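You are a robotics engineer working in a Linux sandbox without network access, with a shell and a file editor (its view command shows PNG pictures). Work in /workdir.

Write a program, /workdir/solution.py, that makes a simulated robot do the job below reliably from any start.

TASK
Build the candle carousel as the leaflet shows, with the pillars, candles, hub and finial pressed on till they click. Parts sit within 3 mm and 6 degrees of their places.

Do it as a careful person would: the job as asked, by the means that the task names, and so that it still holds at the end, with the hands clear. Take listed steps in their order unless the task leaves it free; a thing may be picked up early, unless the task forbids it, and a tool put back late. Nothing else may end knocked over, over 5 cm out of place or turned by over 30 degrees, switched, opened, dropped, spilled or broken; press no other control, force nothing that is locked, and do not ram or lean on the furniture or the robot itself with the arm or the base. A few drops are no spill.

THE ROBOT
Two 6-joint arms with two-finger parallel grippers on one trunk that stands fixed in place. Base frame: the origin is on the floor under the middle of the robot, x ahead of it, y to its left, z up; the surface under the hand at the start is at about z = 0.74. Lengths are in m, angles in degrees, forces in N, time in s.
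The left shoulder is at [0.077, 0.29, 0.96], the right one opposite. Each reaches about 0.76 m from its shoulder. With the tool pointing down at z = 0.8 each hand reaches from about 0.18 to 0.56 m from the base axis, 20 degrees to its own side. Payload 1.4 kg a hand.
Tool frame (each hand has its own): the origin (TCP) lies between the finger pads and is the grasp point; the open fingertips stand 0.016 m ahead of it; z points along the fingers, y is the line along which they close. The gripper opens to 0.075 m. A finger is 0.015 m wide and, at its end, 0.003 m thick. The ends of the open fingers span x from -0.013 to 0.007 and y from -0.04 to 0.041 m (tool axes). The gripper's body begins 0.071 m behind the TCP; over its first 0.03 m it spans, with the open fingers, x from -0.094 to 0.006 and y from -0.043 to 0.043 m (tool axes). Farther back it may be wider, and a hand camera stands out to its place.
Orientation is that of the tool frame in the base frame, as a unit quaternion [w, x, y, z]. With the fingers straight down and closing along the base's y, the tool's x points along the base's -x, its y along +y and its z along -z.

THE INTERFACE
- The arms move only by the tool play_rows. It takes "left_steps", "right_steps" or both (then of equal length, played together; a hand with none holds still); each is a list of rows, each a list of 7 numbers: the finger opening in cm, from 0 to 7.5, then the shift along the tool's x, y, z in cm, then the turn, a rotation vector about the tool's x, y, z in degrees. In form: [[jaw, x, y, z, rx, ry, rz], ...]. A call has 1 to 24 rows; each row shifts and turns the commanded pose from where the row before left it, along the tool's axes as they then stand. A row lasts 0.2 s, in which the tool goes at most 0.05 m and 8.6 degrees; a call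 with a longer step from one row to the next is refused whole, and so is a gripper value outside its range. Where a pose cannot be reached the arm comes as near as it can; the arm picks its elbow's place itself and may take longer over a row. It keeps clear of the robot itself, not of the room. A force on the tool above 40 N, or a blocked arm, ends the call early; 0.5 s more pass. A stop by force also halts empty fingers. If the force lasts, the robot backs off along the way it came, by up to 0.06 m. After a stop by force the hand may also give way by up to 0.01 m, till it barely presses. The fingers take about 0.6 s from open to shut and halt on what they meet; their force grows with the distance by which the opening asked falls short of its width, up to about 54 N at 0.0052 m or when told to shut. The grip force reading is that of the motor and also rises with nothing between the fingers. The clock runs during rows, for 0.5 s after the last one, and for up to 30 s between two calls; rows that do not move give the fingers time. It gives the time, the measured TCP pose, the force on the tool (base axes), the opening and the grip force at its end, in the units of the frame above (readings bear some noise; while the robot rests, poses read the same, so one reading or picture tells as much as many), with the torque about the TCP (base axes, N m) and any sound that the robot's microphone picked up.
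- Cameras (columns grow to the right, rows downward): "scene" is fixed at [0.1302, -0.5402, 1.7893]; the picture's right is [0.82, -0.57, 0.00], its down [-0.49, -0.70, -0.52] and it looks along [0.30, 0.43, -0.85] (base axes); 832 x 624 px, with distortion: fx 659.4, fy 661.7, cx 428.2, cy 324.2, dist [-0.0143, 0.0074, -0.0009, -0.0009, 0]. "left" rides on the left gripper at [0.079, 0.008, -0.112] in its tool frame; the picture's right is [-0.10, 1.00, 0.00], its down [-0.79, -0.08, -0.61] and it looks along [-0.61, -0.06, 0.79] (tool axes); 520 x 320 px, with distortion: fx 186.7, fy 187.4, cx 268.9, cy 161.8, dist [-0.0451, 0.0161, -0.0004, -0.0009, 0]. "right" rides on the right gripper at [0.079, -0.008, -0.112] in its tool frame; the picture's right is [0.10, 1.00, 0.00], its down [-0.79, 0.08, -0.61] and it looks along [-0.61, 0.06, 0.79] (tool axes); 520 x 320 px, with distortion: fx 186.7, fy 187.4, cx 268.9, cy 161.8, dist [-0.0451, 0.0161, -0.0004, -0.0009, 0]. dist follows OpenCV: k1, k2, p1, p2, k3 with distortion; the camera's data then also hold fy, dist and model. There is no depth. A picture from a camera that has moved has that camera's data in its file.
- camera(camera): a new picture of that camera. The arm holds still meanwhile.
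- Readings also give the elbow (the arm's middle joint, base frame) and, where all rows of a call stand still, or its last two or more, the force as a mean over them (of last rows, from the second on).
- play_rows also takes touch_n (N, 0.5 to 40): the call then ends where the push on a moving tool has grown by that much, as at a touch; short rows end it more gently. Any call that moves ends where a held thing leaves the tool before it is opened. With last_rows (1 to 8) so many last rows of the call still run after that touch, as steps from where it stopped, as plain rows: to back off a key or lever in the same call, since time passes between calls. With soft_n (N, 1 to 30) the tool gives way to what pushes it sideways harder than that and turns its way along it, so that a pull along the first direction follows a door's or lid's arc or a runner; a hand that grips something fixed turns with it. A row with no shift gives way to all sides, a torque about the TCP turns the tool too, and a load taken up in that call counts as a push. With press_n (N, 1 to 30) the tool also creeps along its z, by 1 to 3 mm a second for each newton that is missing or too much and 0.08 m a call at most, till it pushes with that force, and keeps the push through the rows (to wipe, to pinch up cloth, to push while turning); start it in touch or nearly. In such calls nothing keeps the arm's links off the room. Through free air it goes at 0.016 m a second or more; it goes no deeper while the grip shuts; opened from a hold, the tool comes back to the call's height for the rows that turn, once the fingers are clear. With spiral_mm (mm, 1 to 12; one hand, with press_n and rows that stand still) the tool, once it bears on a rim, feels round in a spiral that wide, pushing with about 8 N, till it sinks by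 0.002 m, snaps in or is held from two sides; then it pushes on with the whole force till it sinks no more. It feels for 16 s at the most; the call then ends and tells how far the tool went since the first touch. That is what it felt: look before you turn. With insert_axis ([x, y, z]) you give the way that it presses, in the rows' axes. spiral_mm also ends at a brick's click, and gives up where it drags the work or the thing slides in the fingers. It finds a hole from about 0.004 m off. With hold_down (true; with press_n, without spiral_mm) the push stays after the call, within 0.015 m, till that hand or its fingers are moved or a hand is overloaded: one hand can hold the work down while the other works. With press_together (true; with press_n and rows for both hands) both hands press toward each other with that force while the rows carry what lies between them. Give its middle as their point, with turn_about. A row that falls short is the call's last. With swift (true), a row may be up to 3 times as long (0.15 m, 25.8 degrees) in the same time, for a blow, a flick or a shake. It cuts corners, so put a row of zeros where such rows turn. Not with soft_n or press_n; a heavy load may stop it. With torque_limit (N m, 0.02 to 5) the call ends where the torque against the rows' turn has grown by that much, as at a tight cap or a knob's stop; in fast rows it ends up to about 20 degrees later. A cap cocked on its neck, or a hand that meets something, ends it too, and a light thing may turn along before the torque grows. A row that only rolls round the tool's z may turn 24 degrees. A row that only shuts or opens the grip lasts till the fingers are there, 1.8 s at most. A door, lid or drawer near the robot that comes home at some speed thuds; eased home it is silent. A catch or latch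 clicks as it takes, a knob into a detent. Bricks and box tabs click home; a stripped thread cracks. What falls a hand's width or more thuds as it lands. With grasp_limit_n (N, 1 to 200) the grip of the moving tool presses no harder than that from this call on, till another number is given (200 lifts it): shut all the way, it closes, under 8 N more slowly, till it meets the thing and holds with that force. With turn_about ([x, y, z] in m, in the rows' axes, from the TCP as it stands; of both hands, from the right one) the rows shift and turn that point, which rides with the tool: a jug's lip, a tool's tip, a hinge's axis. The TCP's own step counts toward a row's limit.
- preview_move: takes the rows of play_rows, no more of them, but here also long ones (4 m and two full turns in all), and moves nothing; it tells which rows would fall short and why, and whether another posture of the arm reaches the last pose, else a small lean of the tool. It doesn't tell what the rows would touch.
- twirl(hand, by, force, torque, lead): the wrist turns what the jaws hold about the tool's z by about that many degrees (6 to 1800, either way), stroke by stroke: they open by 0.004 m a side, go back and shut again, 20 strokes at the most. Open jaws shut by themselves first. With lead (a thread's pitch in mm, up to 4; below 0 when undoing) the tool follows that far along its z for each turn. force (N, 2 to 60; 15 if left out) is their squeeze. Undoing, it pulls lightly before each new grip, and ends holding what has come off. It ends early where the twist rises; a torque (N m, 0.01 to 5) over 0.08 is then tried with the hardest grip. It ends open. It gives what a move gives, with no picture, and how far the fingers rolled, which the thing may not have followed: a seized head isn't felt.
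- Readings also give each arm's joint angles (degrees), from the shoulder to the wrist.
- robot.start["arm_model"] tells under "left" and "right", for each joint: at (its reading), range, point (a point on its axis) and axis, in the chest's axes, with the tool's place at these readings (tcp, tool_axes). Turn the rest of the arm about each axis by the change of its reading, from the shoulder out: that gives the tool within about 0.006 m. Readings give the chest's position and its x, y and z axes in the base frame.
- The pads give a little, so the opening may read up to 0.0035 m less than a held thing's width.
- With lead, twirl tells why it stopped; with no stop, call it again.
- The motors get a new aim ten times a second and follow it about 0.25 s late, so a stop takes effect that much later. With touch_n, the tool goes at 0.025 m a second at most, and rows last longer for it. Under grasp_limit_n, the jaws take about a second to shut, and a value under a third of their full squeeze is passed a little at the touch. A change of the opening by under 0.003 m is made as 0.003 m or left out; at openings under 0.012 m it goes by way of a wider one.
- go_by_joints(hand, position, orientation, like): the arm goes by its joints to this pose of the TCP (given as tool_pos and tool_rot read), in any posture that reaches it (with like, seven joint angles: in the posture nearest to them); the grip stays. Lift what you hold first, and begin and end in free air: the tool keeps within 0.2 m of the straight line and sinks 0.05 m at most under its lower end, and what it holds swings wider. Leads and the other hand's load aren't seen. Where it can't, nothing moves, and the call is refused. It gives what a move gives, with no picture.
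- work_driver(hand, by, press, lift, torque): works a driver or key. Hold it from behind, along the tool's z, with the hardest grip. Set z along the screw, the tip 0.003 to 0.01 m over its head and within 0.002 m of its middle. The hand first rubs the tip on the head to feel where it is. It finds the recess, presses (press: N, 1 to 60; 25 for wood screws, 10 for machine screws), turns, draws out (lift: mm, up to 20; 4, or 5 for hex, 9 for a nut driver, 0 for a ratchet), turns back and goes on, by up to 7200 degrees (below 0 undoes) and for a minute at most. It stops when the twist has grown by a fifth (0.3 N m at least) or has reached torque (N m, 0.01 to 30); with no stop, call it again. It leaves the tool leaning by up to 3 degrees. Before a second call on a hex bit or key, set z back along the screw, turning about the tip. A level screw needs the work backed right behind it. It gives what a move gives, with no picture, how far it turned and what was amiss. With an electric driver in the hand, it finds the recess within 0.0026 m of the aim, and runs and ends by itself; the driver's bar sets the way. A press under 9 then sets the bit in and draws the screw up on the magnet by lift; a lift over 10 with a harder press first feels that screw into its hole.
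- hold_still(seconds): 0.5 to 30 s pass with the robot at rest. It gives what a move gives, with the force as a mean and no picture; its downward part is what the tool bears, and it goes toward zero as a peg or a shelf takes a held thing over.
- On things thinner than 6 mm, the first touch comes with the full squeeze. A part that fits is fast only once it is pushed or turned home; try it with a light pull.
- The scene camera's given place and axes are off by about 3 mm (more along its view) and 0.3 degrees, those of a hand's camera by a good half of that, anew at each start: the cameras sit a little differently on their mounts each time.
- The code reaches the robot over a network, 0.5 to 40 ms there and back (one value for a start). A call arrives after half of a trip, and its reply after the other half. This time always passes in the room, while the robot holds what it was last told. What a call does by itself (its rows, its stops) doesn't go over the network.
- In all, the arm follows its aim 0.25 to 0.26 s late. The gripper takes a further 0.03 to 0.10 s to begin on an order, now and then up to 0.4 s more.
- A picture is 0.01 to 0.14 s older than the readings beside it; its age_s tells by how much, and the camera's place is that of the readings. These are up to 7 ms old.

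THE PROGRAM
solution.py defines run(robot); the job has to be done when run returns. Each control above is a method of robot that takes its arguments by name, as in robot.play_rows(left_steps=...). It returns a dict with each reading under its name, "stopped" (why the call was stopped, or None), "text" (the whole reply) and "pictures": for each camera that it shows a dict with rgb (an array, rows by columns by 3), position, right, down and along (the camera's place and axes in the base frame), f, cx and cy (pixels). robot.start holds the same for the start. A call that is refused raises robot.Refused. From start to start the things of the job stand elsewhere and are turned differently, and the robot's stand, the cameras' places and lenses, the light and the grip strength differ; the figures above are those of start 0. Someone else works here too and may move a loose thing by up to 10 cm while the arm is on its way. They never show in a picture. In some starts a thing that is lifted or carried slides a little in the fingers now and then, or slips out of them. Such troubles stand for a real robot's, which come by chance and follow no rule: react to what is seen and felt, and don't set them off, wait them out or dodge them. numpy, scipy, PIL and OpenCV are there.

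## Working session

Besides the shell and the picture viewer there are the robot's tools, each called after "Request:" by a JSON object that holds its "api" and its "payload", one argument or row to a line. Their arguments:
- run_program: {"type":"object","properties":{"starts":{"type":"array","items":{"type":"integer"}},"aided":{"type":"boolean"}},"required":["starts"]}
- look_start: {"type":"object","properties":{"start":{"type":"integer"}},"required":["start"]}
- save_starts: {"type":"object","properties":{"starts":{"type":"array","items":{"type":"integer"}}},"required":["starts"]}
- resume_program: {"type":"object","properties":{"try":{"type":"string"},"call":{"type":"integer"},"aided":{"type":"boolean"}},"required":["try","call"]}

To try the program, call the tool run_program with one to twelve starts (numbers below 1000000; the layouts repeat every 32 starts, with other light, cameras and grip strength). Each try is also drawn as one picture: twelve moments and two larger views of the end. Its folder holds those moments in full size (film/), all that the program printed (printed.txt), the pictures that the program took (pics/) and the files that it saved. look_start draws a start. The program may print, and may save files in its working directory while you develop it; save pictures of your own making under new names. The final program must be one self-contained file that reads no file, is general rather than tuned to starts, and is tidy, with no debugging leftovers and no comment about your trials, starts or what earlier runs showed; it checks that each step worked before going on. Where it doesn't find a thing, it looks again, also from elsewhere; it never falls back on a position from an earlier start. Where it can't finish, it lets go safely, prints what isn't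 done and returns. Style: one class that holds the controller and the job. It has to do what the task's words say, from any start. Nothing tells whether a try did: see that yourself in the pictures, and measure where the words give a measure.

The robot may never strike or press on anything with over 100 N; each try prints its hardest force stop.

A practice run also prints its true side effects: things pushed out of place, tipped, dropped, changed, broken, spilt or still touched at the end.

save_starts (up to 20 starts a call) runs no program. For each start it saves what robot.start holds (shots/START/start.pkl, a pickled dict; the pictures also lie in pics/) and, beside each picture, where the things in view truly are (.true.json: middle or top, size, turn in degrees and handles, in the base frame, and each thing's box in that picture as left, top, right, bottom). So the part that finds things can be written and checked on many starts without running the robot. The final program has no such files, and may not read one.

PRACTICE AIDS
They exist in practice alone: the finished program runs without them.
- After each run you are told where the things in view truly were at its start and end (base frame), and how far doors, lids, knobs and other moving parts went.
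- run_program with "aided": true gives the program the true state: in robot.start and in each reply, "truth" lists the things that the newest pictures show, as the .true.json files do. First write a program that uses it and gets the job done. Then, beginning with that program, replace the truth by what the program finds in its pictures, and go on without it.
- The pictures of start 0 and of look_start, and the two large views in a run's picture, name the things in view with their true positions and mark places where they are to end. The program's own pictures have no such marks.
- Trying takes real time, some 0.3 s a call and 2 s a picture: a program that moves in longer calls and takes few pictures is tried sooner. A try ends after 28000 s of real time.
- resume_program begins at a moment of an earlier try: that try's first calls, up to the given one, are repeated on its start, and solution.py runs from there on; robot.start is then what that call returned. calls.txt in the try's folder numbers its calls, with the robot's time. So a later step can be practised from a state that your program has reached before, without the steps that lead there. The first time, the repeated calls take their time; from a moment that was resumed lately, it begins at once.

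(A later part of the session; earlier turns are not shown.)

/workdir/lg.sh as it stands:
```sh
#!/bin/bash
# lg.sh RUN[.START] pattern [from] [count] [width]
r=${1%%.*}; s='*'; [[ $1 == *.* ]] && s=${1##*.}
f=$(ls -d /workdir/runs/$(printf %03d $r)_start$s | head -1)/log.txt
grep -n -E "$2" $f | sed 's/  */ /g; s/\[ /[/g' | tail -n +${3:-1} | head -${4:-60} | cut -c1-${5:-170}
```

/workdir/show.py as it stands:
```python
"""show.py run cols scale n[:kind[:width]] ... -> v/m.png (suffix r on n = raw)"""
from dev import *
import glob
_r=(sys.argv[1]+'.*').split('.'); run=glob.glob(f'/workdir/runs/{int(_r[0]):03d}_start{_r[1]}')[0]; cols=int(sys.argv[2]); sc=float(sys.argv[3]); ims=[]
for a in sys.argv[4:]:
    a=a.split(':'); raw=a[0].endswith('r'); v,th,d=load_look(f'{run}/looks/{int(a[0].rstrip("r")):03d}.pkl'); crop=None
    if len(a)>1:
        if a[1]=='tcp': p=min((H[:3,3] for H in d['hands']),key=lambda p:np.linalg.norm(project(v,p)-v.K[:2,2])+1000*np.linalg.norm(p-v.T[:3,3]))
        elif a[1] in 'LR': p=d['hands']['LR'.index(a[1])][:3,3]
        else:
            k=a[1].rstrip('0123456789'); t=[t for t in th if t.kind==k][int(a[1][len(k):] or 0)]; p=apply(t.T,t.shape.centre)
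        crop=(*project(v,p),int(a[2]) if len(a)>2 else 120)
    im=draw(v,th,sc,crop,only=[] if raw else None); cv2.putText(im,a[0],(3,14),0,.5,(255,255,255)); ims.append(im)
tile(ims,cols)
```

```bash
cd /workdir; ./lg.sh 74.269 'MOVE|TROUBLE|RELEASED|heard|DRAWN|tray|GONE|SLID' | head -150
```

```text
7:[0] SIGHT tray 0.75 new [361.4 339.2 740. ] False 
50:[66] MOVE finial left cost 8.8 from [249.5 -15.3 747.5] to ('table', array([503.2, 394.1, 747.8])) grip [0. 0. 20.] [0.9 0. 0.5] [0. 1. 0.]
64:[112] RELEASED finial 0.73/62 [-0.2 1.5 -0. ] tilt 0.8
70:[112] MOVE turntable right cost 0.6 from [310. -418.6 741. ] to ('base', array([424.3, 42.2, 744.4])) grip [0. 0. 100.] [-0.5 0. -0.9] [0. 1. 0.]
77:[132] SLID? 13 0.14/18 1.02/181
79:[132] SLID [31.5 0.7 31.8] [13.9 19. -40.2]
93:[155] RELEASED turntable 0.83/211 [-0.1 0.1 -0.4] tilt 0.3
101:[155] MOVE tree right cost 0.8 from [239.7 72.2 739.3] to ('turntable', array([418.4, 8.7, 768.3])) grip [0. 0. 24.] [-0.2 0. -1. ] [0. 1. 0.]
120:[204] RELEASED tree 0.69/80 [0.1 0.1 1.7] tilt 0.2
128:[204] MOVE tree right cost 1.1 from [441.3 -328.9 739.8] to ('turntable', array([397.6, 63.1, 768.3])) grip [0. 0. 37.] [-0.6 0. -0.8] [0. 1. 0.]
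145:[243] RELEASED tree 0.72/66 [0.1 -0.1 0.7] tilt 1.0
160:[265] MOVE tree right cost 1.0 from [444.1 -218. 739.7] to ('turntable', array([456.3, 32.4, 769. ])) grip [0. 0. 24.] [-0.2 0. -1. ] [0. 1. 0.]
180:[306] RELEASED tree 0.65/78 [-0.1 0.1 1.7] tilt 1.1
187:[306] MOVE pillar left cost 0.6 from [350.5 -124.2 749.4] to ('base', array([497.7, 42.3, 747.1])) grip [0. 0. 85.] [0.6 0. -0.8] [0. 1. 0.]
194:[335] DRAWN rack 0.82/399 [2.3 -2.7 31.4] [-0.5 -0.5 0.1]
203:[360] play l 22 {'firm': True} at [497.1 43.8 833.9] w 15.5 heard: snap
206:[362] RELEASED pillar 0.84/221 [-0.1 0.1 0.2] tilt 0.1
211:[362] MOVE pillar left cost 0.5 from [355.8 -176.2 749.4] to ('base', array([387.9, 105.6, 746.9])) grip [0. 0. 85.] [0.8 0. -0.6] [0. 1. 0.]
219:[384] DRAWN rack 0.76/268 [2.3 -4.2 34.6] [-1.1 -0.6 -0. ]
230:[410] play l 22 {'firm': True} at [386.1 106.7 831.7] w 15.8 heard: snap
233:[413] RELEASED pillar 0.79/202 [-0. 0.1 -0.1] tilt 0.0
238:[413] MOVE pillar right cost 0.6 from [360.7 -228. 749.6] to ('base', array([388.1, -21.2, 747.3])) grip [0. 0. 85.] [-0.5 0. -0.9] [0. 1. 0.]
244:[436] DRAWN rack 0.95/377 [-2.5 2.6 29.9] [0.6 0.9 0.2]
254:[464] play r 22 {'firm': True} at [388.9 -21.4 836.6] w 15.8 heard: snap
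257:[466] RELEASED pillar 1.00/28 [-0. -0. 1.4] tilt 0.0
263:[466] MOVE candle left cost 0.6 from [296.1 -130.1 745.9] to ('base', array([473.7, 127.3, 759.4])) grip [0. 0. 45.] [0.5 0. -0.9] [0. 1. 0.]
269:[494] DRAWN rack 0.94/373 [5.3 -8.2 37.5] [-2. -0.9 0.1]
272:[500] SLID? 27 0.71/27 0.82/32
277:[503] SLID? 26 0.76/30 0.93/34
280:[519] play l 21 {'firm': True} at [472.7 131.3 804.3] w 12.6 heard: snap
283:[522] RELEASED candle 0.58/64 [-0. 0. 0.4] tilt 0.1
290:[522] MOVE candle right cost 0.6 from [306.5 -233.7 746.1] to ('base', array([473.9, -42.8, 759.7])) grip [0. 0. 45.] [0.3 0. -0.9] [0. 1. 0.]
296:[545] DRAWN rack 0.83/310 [0.5 -0.6 29.9] [-0.4 -0.2 -0.1]
306:[568] play r 21 {'firm': True} at [470.9 -43.3 807. ] w 12.6 heard: snap
309:[570] RELEASED candle 0.88/57 [-0. -0. -0.1] tilt 0.1
316:[570] MOVE candle left cost 0.6 from [301.2 -182.1 746. ] to ('base', array([326.3, 42.4, 759.7])) grip [0. 0. 45.] [0.6 0. -0.8] [0. 1. 0.]
322:[601] DRAWN rack 0.92/255 [3.1 -4.2 32.6] [-1.2 -0.5 -0.2]
331:[619] play l 21 {'firm': True} at [325.3 44.6 806.3] w 12.6 heard: snap
334:[622] RELEASED candle 0.77/69 [-0. -0. 1.6] tilt 0.1
339:[622] MOVE yoke right cost 4.4 from [592. -228. 739.7] to ('base', array([424.7, 42.6, 888. ])) grip [0. 0. 19.] [0.5 0.5 -0.6] [-0.7 0.7 0. ]
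354:[662] play r 1 at [423.6 34.1 919.8] w 25.2 heard: pop
357:[664] play r 1 {'firm': True} at [422.6 33.1 914.4] w 39.1 heard: snap
361:[665] RELEASED yoke 0.73/356 [-0.3 -0. 0.3] tilt 0.1
366:[665] MOVE hub left cost 1.3 from [226.1 147.9 739.7] to ('turntable', array([424.4, 42.3, 931.1])) grip [0. 0. 20.] [-0.3 0. -0.9] [0. 1. 0.]
382:[717] play l 23 {'firm': True} at [425.1 43.1 958.1] w 54.8 heard: snap
386:[719] RELEASED hub 0.92/183 [-0. -0. 0.3] tilt 0.0
391:[719] MOVE vane left cost 2.6 from [526.6 317.1 752.3] to ('hub', array([432.6, 25.4, 960.6])) grip [24. 0. 5.4] [0.6 0.2 -0.7] askew turns [0. 1. 0.3]
409:[753] RELEASED vane 0.92/65 [0.4 0.1 -0.2] tilt 2.1
414:[753] MOVE vane left cost 2.6 from [496.7 226.3 751.7] to ('hub', array([443., 41., 961.])) grip [24. 0. 5.4] [0.6 0.2 -0.7] askew turns [0. 1. 0.3]
431:[785] RELEASED vane 0.56/76 [0.5 -0. 0. ] tilt 2.3
436:[785] MOVE vane left cost 3.2 from [597.6 459.3 751.6] to ('hub', array([405.7, 43.9, 960.6])) grip [24. 0. 5.4] [-0.5 0.2 -0.8] askew turns [-0. -1. -0.3]
453:[821] RELEASED vane 0.83/178 [0.5 -0.1 0.5] tilt 2.0
466:[839] MOVE vane left cost 1.5 from [286.5 339.7 764.6] to ('hub', array([422.3, 61.5, 960.3])) grip [24. 0. 5.4] [-0.3 0. -0.9] [0. 1. 0.]
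471:[859] LOOK 150 left moved [0.3 0.4 -0.5 0.1 -0. -0.1] 0.65s tray 0.42/160 pill 0.54/98 vane 0.82/45
472:[859] DRAWN tray 0.42/160 [-5.3 -0.4 28.2] [-0.1 1. 0.4]
473:[865] play l 18 at [419.6 105.2 988.2] w 10.3 heard: pop, pop, pop
474:[866] TROUBLE the left arm has met something
479:[867] LOOK 151 left moved [0.2 0.4 -0.1 0.1 0.1 -0.1] 0.93s base 0.03/140 tray 0.02/80 vane 0.00/27 vane 0.12/142 vane 0.37/28 tree 0.00/16 turn 0.04/20 cand 0.15/20 
481:[869] LOOK 152 left moved [0.1 0.8 -0.4 0.3 0.1 0.1] 0.66s base 0.12/182 tray 0.00/66 vane 0.12/66 vane 0.03/124 cand 0.53/23 cand 0.18/17 cand 0.00/18 vane 0.98/41 v
483:[869] LOOK 153 scene moved [0. 0. -0. -0. 0. -0.] 1.77s base 0.11/249 tray 0.08/321 vane 0.19/60 vane 0.06/78 tree 0.15/37 turn 0.00/45 pill 0.00/39 pill 0.00/35 cand
```

View /workdir/runs/074_start269/film.png

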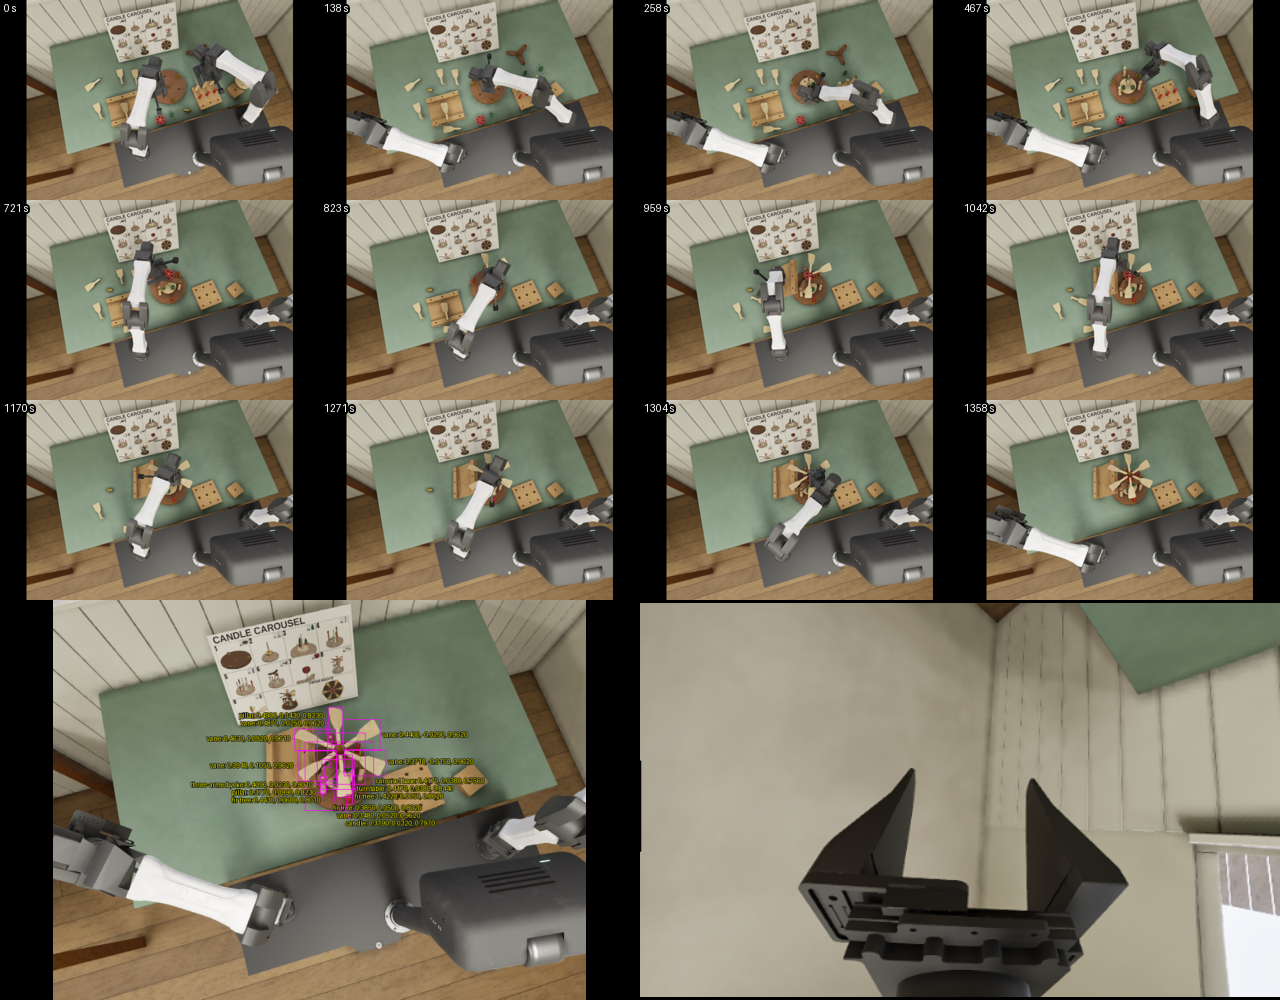

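```bash
cd /workdir; sed -n 460,500p runs/074_start269/log.txt | cut -c1-260; grep -n "def draw_out" -A62 src/i_job.py
```

```text
[839]    pick turntable [ 0.  0.  0. -0.  0. 12.] 0 151 151
[839] LOOK 146 left moved [-1.1 -1.7  0.1  0.1 -0.1 -0.1] 0.80s tree 0.53/16 yoke 0.52/271 fing 0.22/62 fing 0.31/53

[839] CHECKPOINT c611 call 611 real 820 robot 503
[839]    STEP vane
[839] LOOK 147 scene moved [ 0. -0.  0.  0.  0.  0.] 0.64s cand 0.53/18 cand 0.49/19 yoke 0.52/39
[839]    MOVE vane left cost 1.5 from [286.5 339.7 764.6] to ('hub', array([422.3,  61.5, 960.3])) grip [24.   0.   5.4] [-0.3  0.  -0.9]    [0. 1. 0.]
[848] LOOK 148 left moved [ 0.3  0.1 -0.4 -0.2 -0.1 -0.1] 0.81s 
[848]    confirm vane 0.96/112 True [ 0.1 -0.1 -0.1] [ 0.  -0.   0.1]
[850] LOOK 149 left moved [-0.2  0.3  0.1 -0.1  0.1  0. ] 0.82s fing 0.25/100 fing 0.52/78
[852]    shut 10.7 9.8 [ 0.  -1.1  0.2]
[859] LOOK 150 left moved [ 0.3  0.4 -0.5  0.1 -0.  -0.1] 0.65s tray 0.42/160 pill 0.54/98 vane 0.82/45
[859]    DRAWN tray 0.42/160 [-5.3 -0.4 28.2] [-0.1  1.   0.4]
[865]  play l 18  at [419.6 105.2 988.2] w 10.3 heard: pop, pop, pop
[866]    TROUBLE the left arm has met something

[866] CHECKPOINT c627 call 627 real 844 robot 524
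[866]    STEP vane
[867]  play l 3 {'firm': True} at [ 418.2  116.9 1023.6] w 9.7 left hand out of reach, approached as far as the arm can: row 3 (row 3: joint 4 at its end (1 is at the shoulder); short by 0.007 m and 1.0 degrees)
[867] LOOK 151 left moved [ 0.2  0.4 -0.1  0.1  0.1 -0.1] 0.93s base 0.03/140 tray 0.02/80 vane 0.00/27 vane 0.12/142 vane 0.37/28 tree 0.00/16 turn 0.04/20 cand 0.15/20 cand 0.00/17 vane 0.88/36 vane 0.24/68 yoke 0.09/65 hub 0.06/142
[867]    load 0.88/36
[869] LOOK 152 left moved [ 0.1  0.8 -0.4  0.3  0.1  0.1] 0.66s base 0.12/182 tray 0.00/66 vane 0.12/66 vane 0.03/124 cand 0.53/23 cand 0.18/17 cand 0.00/18 vane 0.98/41 vane 0.12/109 yoke 0.06/98 hub 0.07/128
[869]    load 0.98/41
[869] LOOK 153 scene moved [ 0.  0. -0. -0.  0. -0.] 1.77s base 0.11/249 tray 0.08/321 vane 0.19/60 vane 0.06/78 tree 0.15/37 turn 0.00/45 pill 0.00/39 pill 0.00/35 cand 0.00/18 vane 0.49/20 vane 0.06/70 yoke 0.10/125 hub 0.04/81
[869]    DOUBT base 0.11/249 0.22 0.55 [424.4  41.7 740.8]
[869]    DOUBT tray 0.08/321 -0.42 1.00 [359.7 341.  739.7]
[874] LOOK 154 left moved [ 0.1  0.2 -0.1  0.1 -0.1  0.2] 0.40s vane 0.06/70 vane 0.04/168 cand 0.46/22 cand 0.01/19 cand 0.00/17 vane 1.00/41 vane 0.21/155 yoke 0.02/104 hub 0.02/128 base 0.06/176
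[874]    load 1.00/41
[884]    way 6.1,9.2,22.2/0.0 5.8,-0.8,25.7/0.0 3.3,-0.2,25.4/0.0 3.8,-0.2,25.2/0.0 4.2,-0.2,25.0/0.0 5.5,0.2,24.0/0.0 5.7,0.1,23.7/0.0 6.8,-0.2,23.2/0.0 8.9,1.1,21.8/0.0 9.8,0.4,21.1/0.0 11.3,0.8,20.6/0.0 11.4,0.9,20.4/0.0 11.4,1.0,20.4/0.0 11.4,1.0,20.3/0.0 
[884]    TROUBLE something is in the way of the vane

[884] CHECKPOINT c648 call 648 real 881 robot 552
[884]    STEP vane
[886] LOOK 155 left moved [ 0.5 -1.2 -0.  -0.3  0.1 -0.2] 0.52s vane 0.30/120 vane 0.12/75 turn 0.00/17 vane 1.00/45 vane 0.27/117 yoke 0.02/65 hub 0.05/84 base 0.25/118
[886]    load 1.00/45
[892]    TROUBLE the left arm has met something

[892] CHECKPOINT c652 call 652 real 889 robot 559
[892]    STEP vane
[894] LOOK 156 left moved [ 1.1 -0.5  0.2  0.  -0.1  0.2] 0.44s tree 0.01/63 turn 0.09/60 pill 0.05/81 pill 0.04/70 cand 0.00/41 vane 1.00/45 base 0.17/186
[894]    load 1.00/45
305:    def draw_out(self, arm, holder):
306-        """Rock the load up out of its hole, and see that it has not wedged there and taken the holder along."""
307-        part, start, beat = arm.load, arm.hand.T, np.arange(1, 25)
308-        upright = pose(part.T[:3, 3], swing(part.T[:3, 2], Z) @ part.T[:3, :3])
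309-        for rock in (1.2 * DEG, 2.5 * DEG, 4 * DEG):
310-            rocking = rock * np.c_[np.cos(beat), np.sin(beat)] * np.minimum(np.minimum(beat, 24 - beat) / 3, 1)[:, None]
311-            tools = nudged(upright, np.c_[np.outer(beat * 0.8 * MM, Z), rocking, 0 * beat]) @ inv(part.local)
312-            self.play(arm, [self.bear(arm, tool, -1) for tool in tools])
313-            self.pull(arm, raised(tools[-1], 12 * MM))
314-            self.jostle(holder)
315-            view = self.look(arm)
316-            share, count = agreement(view.cache["found"], *self.riders(holder))
317-            self.note("DRAWN", holder.kind, "%.2f/%d" % (share, count), gap(start, arm.hand.T)[:3] / MM, gap(tools[-1], arm.hand.T)[3:] / DEG)
318-            if share > 0.4 or count < 25:
319-                return
320-            self.glide(arm, start, 0.005)
321-        self.suppose(part, part.T, holder)
322-        self.let_go(arm, JAWS[part.kind])
323-        raise Trouble(f"the {part.kind} sticks in the {holder.kind}")
324-
325-    def take(self, move):
326-        """Grasp a part and bring it clear of what it stands in or lies on."""
327-        self.note("MOVE", move.part.kind, move.arm.name, "cost %.1f" % move.cost, "from", move.part.T[:3, 3] / MM, "to", move.place and (move.place.host.kind if move.place.host else "table", move.place.T[:3, 3] / MM), "grip", move.grip.point / MM, move.grip.hold[:3, 2].round(2), "askew" * move.grip.askew, "turns" * bool(move.grip.becomes), move.grip.opening or "", move.grip.hold[:3, 1].round(2))
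328-        arm, holder = move.arm, move.part.parent
329-        self.pressings.pop(move.part, None)
330-        self.grasp(move)
331-        arm.wish = move.place
332-        if holder is None:
333-            self.lift(arm, move.grip)
334-        else:
335-            self.draw_out(arm, holder)
336-            self.glide(arm, raised(arm.hand.T, HOVER / 2), 0.008)
337-
338-    def rake(self, arm, vane):
339-        """Swing a vane's bar round with the foot of the pillar in the hand."""
340-        pillar, way = arm.load, self.sweep(vane)
341-        poses, solids = (RAKES[:, None] @ spin(np.arange(72) * 5 * DEG)).reshape(-1, 4, 4), self.solids(pillar)
342-        costs = sum(self.rate(arm, T @ poses @ inv(pillar.local), JAWS["pillar"], solids, ease=1) for T in way[::3])
343-        self.note("RAKE", vane.T[:3, 3] / MM, "cost %.1f" % costs.min(), (way[0] @ poses[costs.argmin()])[:3, 2].round(2))
344-        if np.isinf(costs.min()):
345-            raise Trouble("the pillar does not reach behind the vane")
346-        leaning = poses[costs.argmin()]
347-        self.travel(arm, raised(way[0] @ leaning @ inv(pillar.local), HOVER))
348-        self.check_load(arm, self.picture(arm))
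349-        tools = self.sweep(vane) @ leaning @ inv(pillar.local)
350-        self.glide(arm, tools[0], 0.008)
351-        self.settle(arm, tools[0], 3 * MM, 2 * MM)
352-        self.note("raking", pillar.T[:3, 3] / MM)
353-        self.play(arm, list(reading_for(arm, tools)))
354-        self.note("raked", pillar.T[:3, 3] / MM)
355-        self.glide(arm, raised(arm.hand.T, 2 * HOVER))
356-        self.review(self.look(arm))
357-        self.review(self.look())
358-
359-    def fetch(self, vane):
360-        """Do the next thing toward raking a remote vane in. Tells whether there is a way."""
361-        farthest = min(self.sweep(vane), key=lambda T: T[:3, 0] @ T[:3, 3])
362-        places = [Place(None, farthest @ leaning) for leaning in RAKES]
363-        move = self.choose(self.loose("pillar"), [(place, 0.0, 0.0) for place in places])
364-        self.setbacks += move.part is not None
365-        if move.place in places:
366-            self.take(replace(move, place=None))
367-            for _ in range(3):
```

```bash
cd /workdir; export OMP_NUM_THREADS=1; python3 show.py 74.269 3 1.2 147r 148r 149r 150r 150 151r
```

```text
(no output)
```

View /workdir/v/m.png

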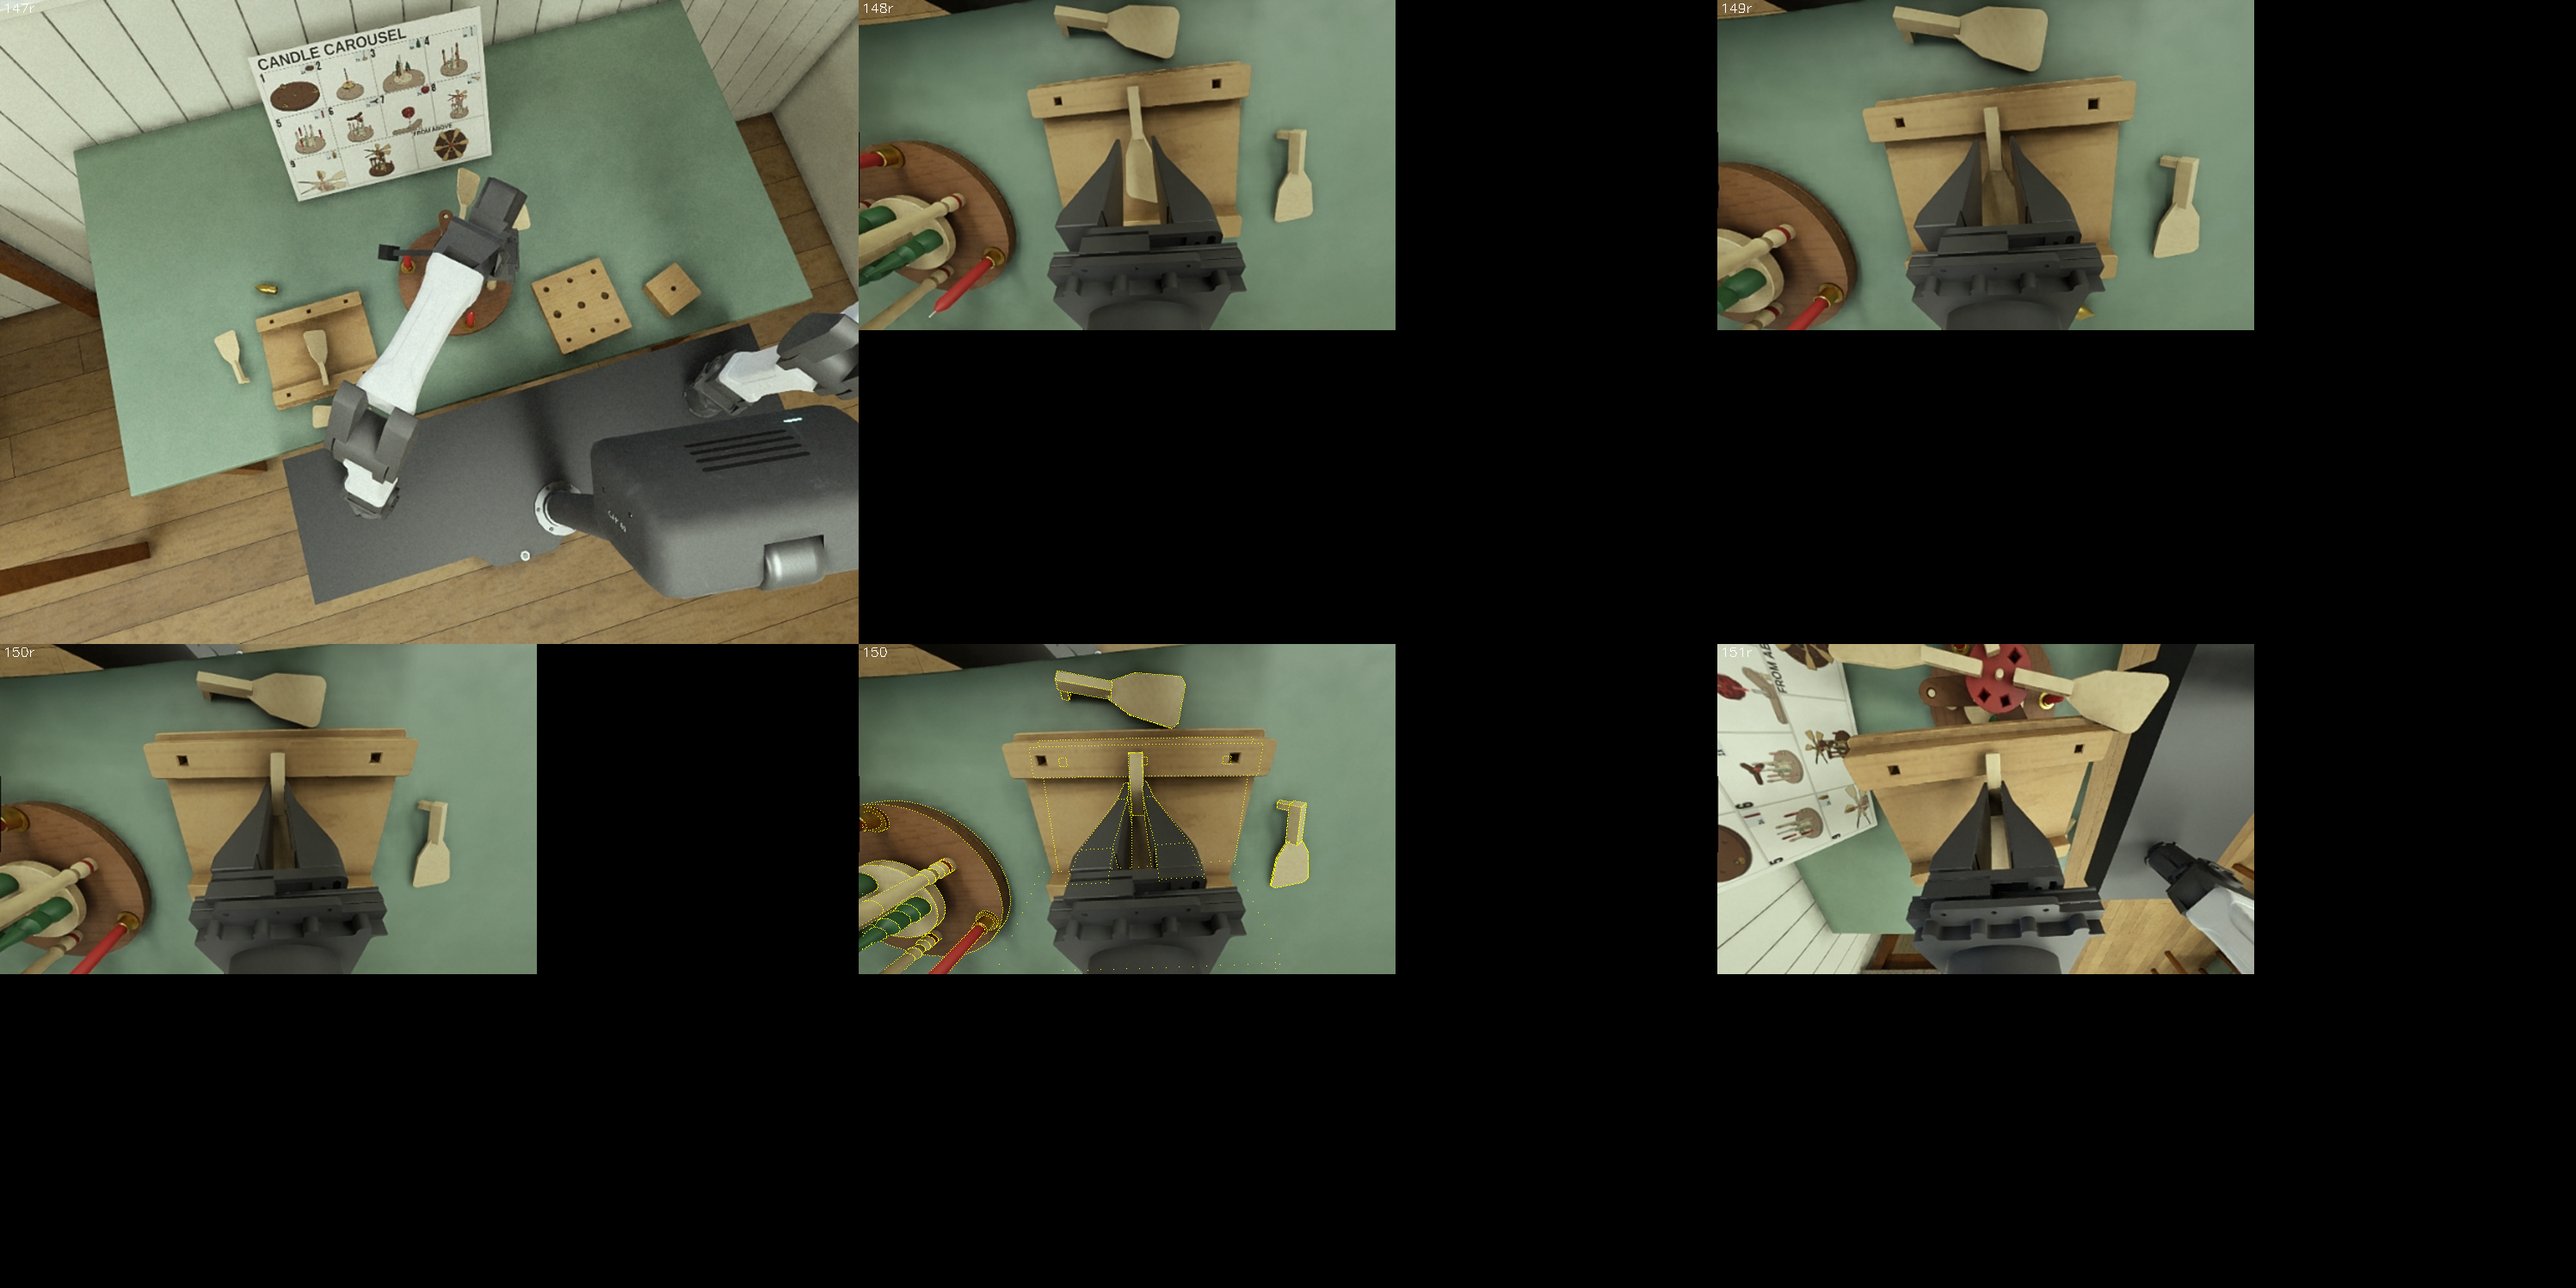

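```bash
cd /workdir; grep -h "DRAWN" runs/07[0124]_*/log.txt runs/06[4-9]_*/log.txt | awk '{print $3,$4}' | sed 's#/# #' | awk '{k=$1; b=int($2*10); c[k" "b]++} END{for(x in c) print x, c[x]}' | sort; grep -n "def riders" -A16 src/*.py; grep -n "def jostle" -A10 src/*.py; grep -n "def agreement" -A14 src/*.py; grep -n "tray" src/*.py
```

```text
rack 0 9
rack 1 2
rack 2 1
rack 6 3
rack 7 35
rack 8 172
rack 9 78
tray 0 1
tray 4 1
tray 6 11
tray 7 43
tray 8 17
tray 9 2
turntable 9 1
src/f_control.py:100:    def riders(self, thing):
src/f_control.py-101-        """The thing and the known things that move with it."""
src/f_control.py-102-        return [rider for rider in self.things if any(frame is thing for frame, _, _ in lineage(rider))]
src/f_control.py-103-
src/f_control.py-104-    def other(self, arm):
src/f_control.py-105-        return self.arms[1 - self.arms.index(arm)]
src/f_control.py-106-
src/f_control.py-107-    def make_arm(self, name, start):
src/f_control.py-108-        reading = tool_pose(start, name)
src/f_control.py-109-        hand = Frame(reading)
src/f_control.py-110-        camera = Frame(inv(reading) @ camera_pose(start["pictures"][name]), hand)
src/f_control.py-111-        fingers = [Frame(pose(), hand, "finger", shape) for shape in FINGER_SHAPES]
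src/f_control.py-112-        self.robot_parts += fingers + [Frame(pose(), hand, "palm", PALM_SHAPE)]
src/f_control.py-113-        foot = np.add(start["chest position"], start["arm_model"][name]["point"][0])
src/f_control.py-114-        return self.unlearn(Arm(name, foot, hand, camera, fingers, reading))
src/f_control.py-115-
src/f_control.py-116-    # ------------------------------------------------------------ the joint estimate
src/i_job.py:193:    def jostle(self, thing):
src/i_job.py-194-        """Allow for what a touch does to the thing and to those that bear it."""
src/i_job.py-195-        while thing is not None:
src/i_job.py-196-            self.loosen(thing, PLAY.get(thing.kind, FIRM) if thing.play is None else thing.play)
src/i_job.py-197-            thing = thing.parent
src/i_job.py-198-
src/i_job.py-199-    def push_home(self, arm, place, near, forces):
src/i_job.py-200-        """Press the load straight down onto its seat with these forces. Tells whether it has clicked."""
src/i_job.py-201-        offset = arm.load.T[:3, 3] - place.T[:3, 3]
src/i_job.py-202-        point = place.T[:3, 3] + within(offset * (1, 1, 0), 1 * MM) + offset * Z
src/i_job.py-203-        upright = self.carrying(arm, pose(point, place.T[:3, :3]), near)
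src/d_fit.py:129:def agreement(found, *things):
src/d_fit.py-130-    """The share of edge samples (of some things, or of all) that lie on a fitting edge, and how many there are."""
src/d_fit.py-131-    hits = [o.trust * (np.abs(o.offsets) < 1.0) for o in found if not things or o.thing in things]
src/d_fit.py-132-    hits = np.concatenate(hits) if hits else np.zeros(0)
src/d_fit.py-133-    return (float(hits.mean()) if len(hits) else 0.0), len(hits)
src/d_fit.py-134-
src/d_fit.py-135-
src/d_fit.py-136-def belies(view, thing, least=0.2):
src/d_fit.py-137-    """Whether a picture ought to show a thing's edges but does not."""
src/d_fit.py-138-    share, count = agreement(view.cache["found"], thing)
src/d_fit.py-139-    return count >= 20 and share < least
src/d_fit.py-140-
src/d_fit.py-141-
src/d_fit.py-142-def shows(view, thing, least):
src/d_fit.py-143-    """Whether a picture bears a thing's pose out, as far as it can tell."""
src/b2_parts.py:32:        "tray": make_shape([], [box(-95.5, 95.5, -105.5, 105.5, 0, 6, TAN)] + rails
src/d2_detect.py:15:            "tray": ALL_ROUND[::12], "block": ALL_ROUND[::6], "rack": ALL_ROUND[::12], "leaflet": ALL_ROUND[:1]}
src/d2_detect.py:44:SOCKETS["vane"] = [("tray", pose(np.array([*at, 24.3]) * MM) @ spin(a)) for at in TRAY_HOLES for a in ALL_ROUND[::6]]
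src/d2_detect.py:185:FLAT = ("leaflet", "base", "tray", "rack", "block", "yoke", "hub")
src/d2_detect.py:187:TURNS = {"base": np.arange(8, 120, 8), "tray": [90], "rack": [90], "turntable": np.arange(15, 120, 15), "hub": [20, 40]}
src/e2_grips.py:175:        "finial": spread(0.2, 1, 0.1, 1)} | dict.fromkeys(("tray", "rack", "block"), spread(2, 0, 0, 1.5))
src/f_control.py:8:RISKS = ((150 * DEG, 2), (80 * DEG, 7))     # of laying a vane where it would stray if it crept round so far
src/f_control.py:11:KIT = {"leaflet": 1, "base": 1, "tray": 1, "rack": 1, "yoke": 1, "turntable": 1, "block": 1, "hub": 1, "pillar": 3,
src/g_find.py:201:    def straying(self, T, angle):
src/h_plan.py:95:                risk = sum(cost for angle, cost in RISKS if part.kind == "vane" and self.straying(lying, angle))
src/h_plan.py:139:        Vanes in the tray come first, as they are gripped in a way that needs room over the hub.
src/h_plan.py:251:        return (vane.parent is None and vane not in self.restless and self.straying(vane.T, 0)
src/i_job.py:137:            stuck, astray = sank < 0.6 * MM, aside - within(aside, 1.2 * MM)
src/i_job.py:151:                centring = within(centring - 0.6 * astray, 10 * MM)
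src/i_job.py:424:        """Go after the creeping vane that strays most; before the survey, only if it strays. Tells whether it has."""
src/i_job.py:426:        straying = {vane: self.straying(vane.T, 100 * rate) for vane, rate in self.rates.items()}
src/i_job.py:427:        for vane in sorted(straying, key=straying.get, reverse=True):
src/i_job.py:428:            if (self.surveys or straying[vane]) and (meeting := self.waylay(vane)):
```

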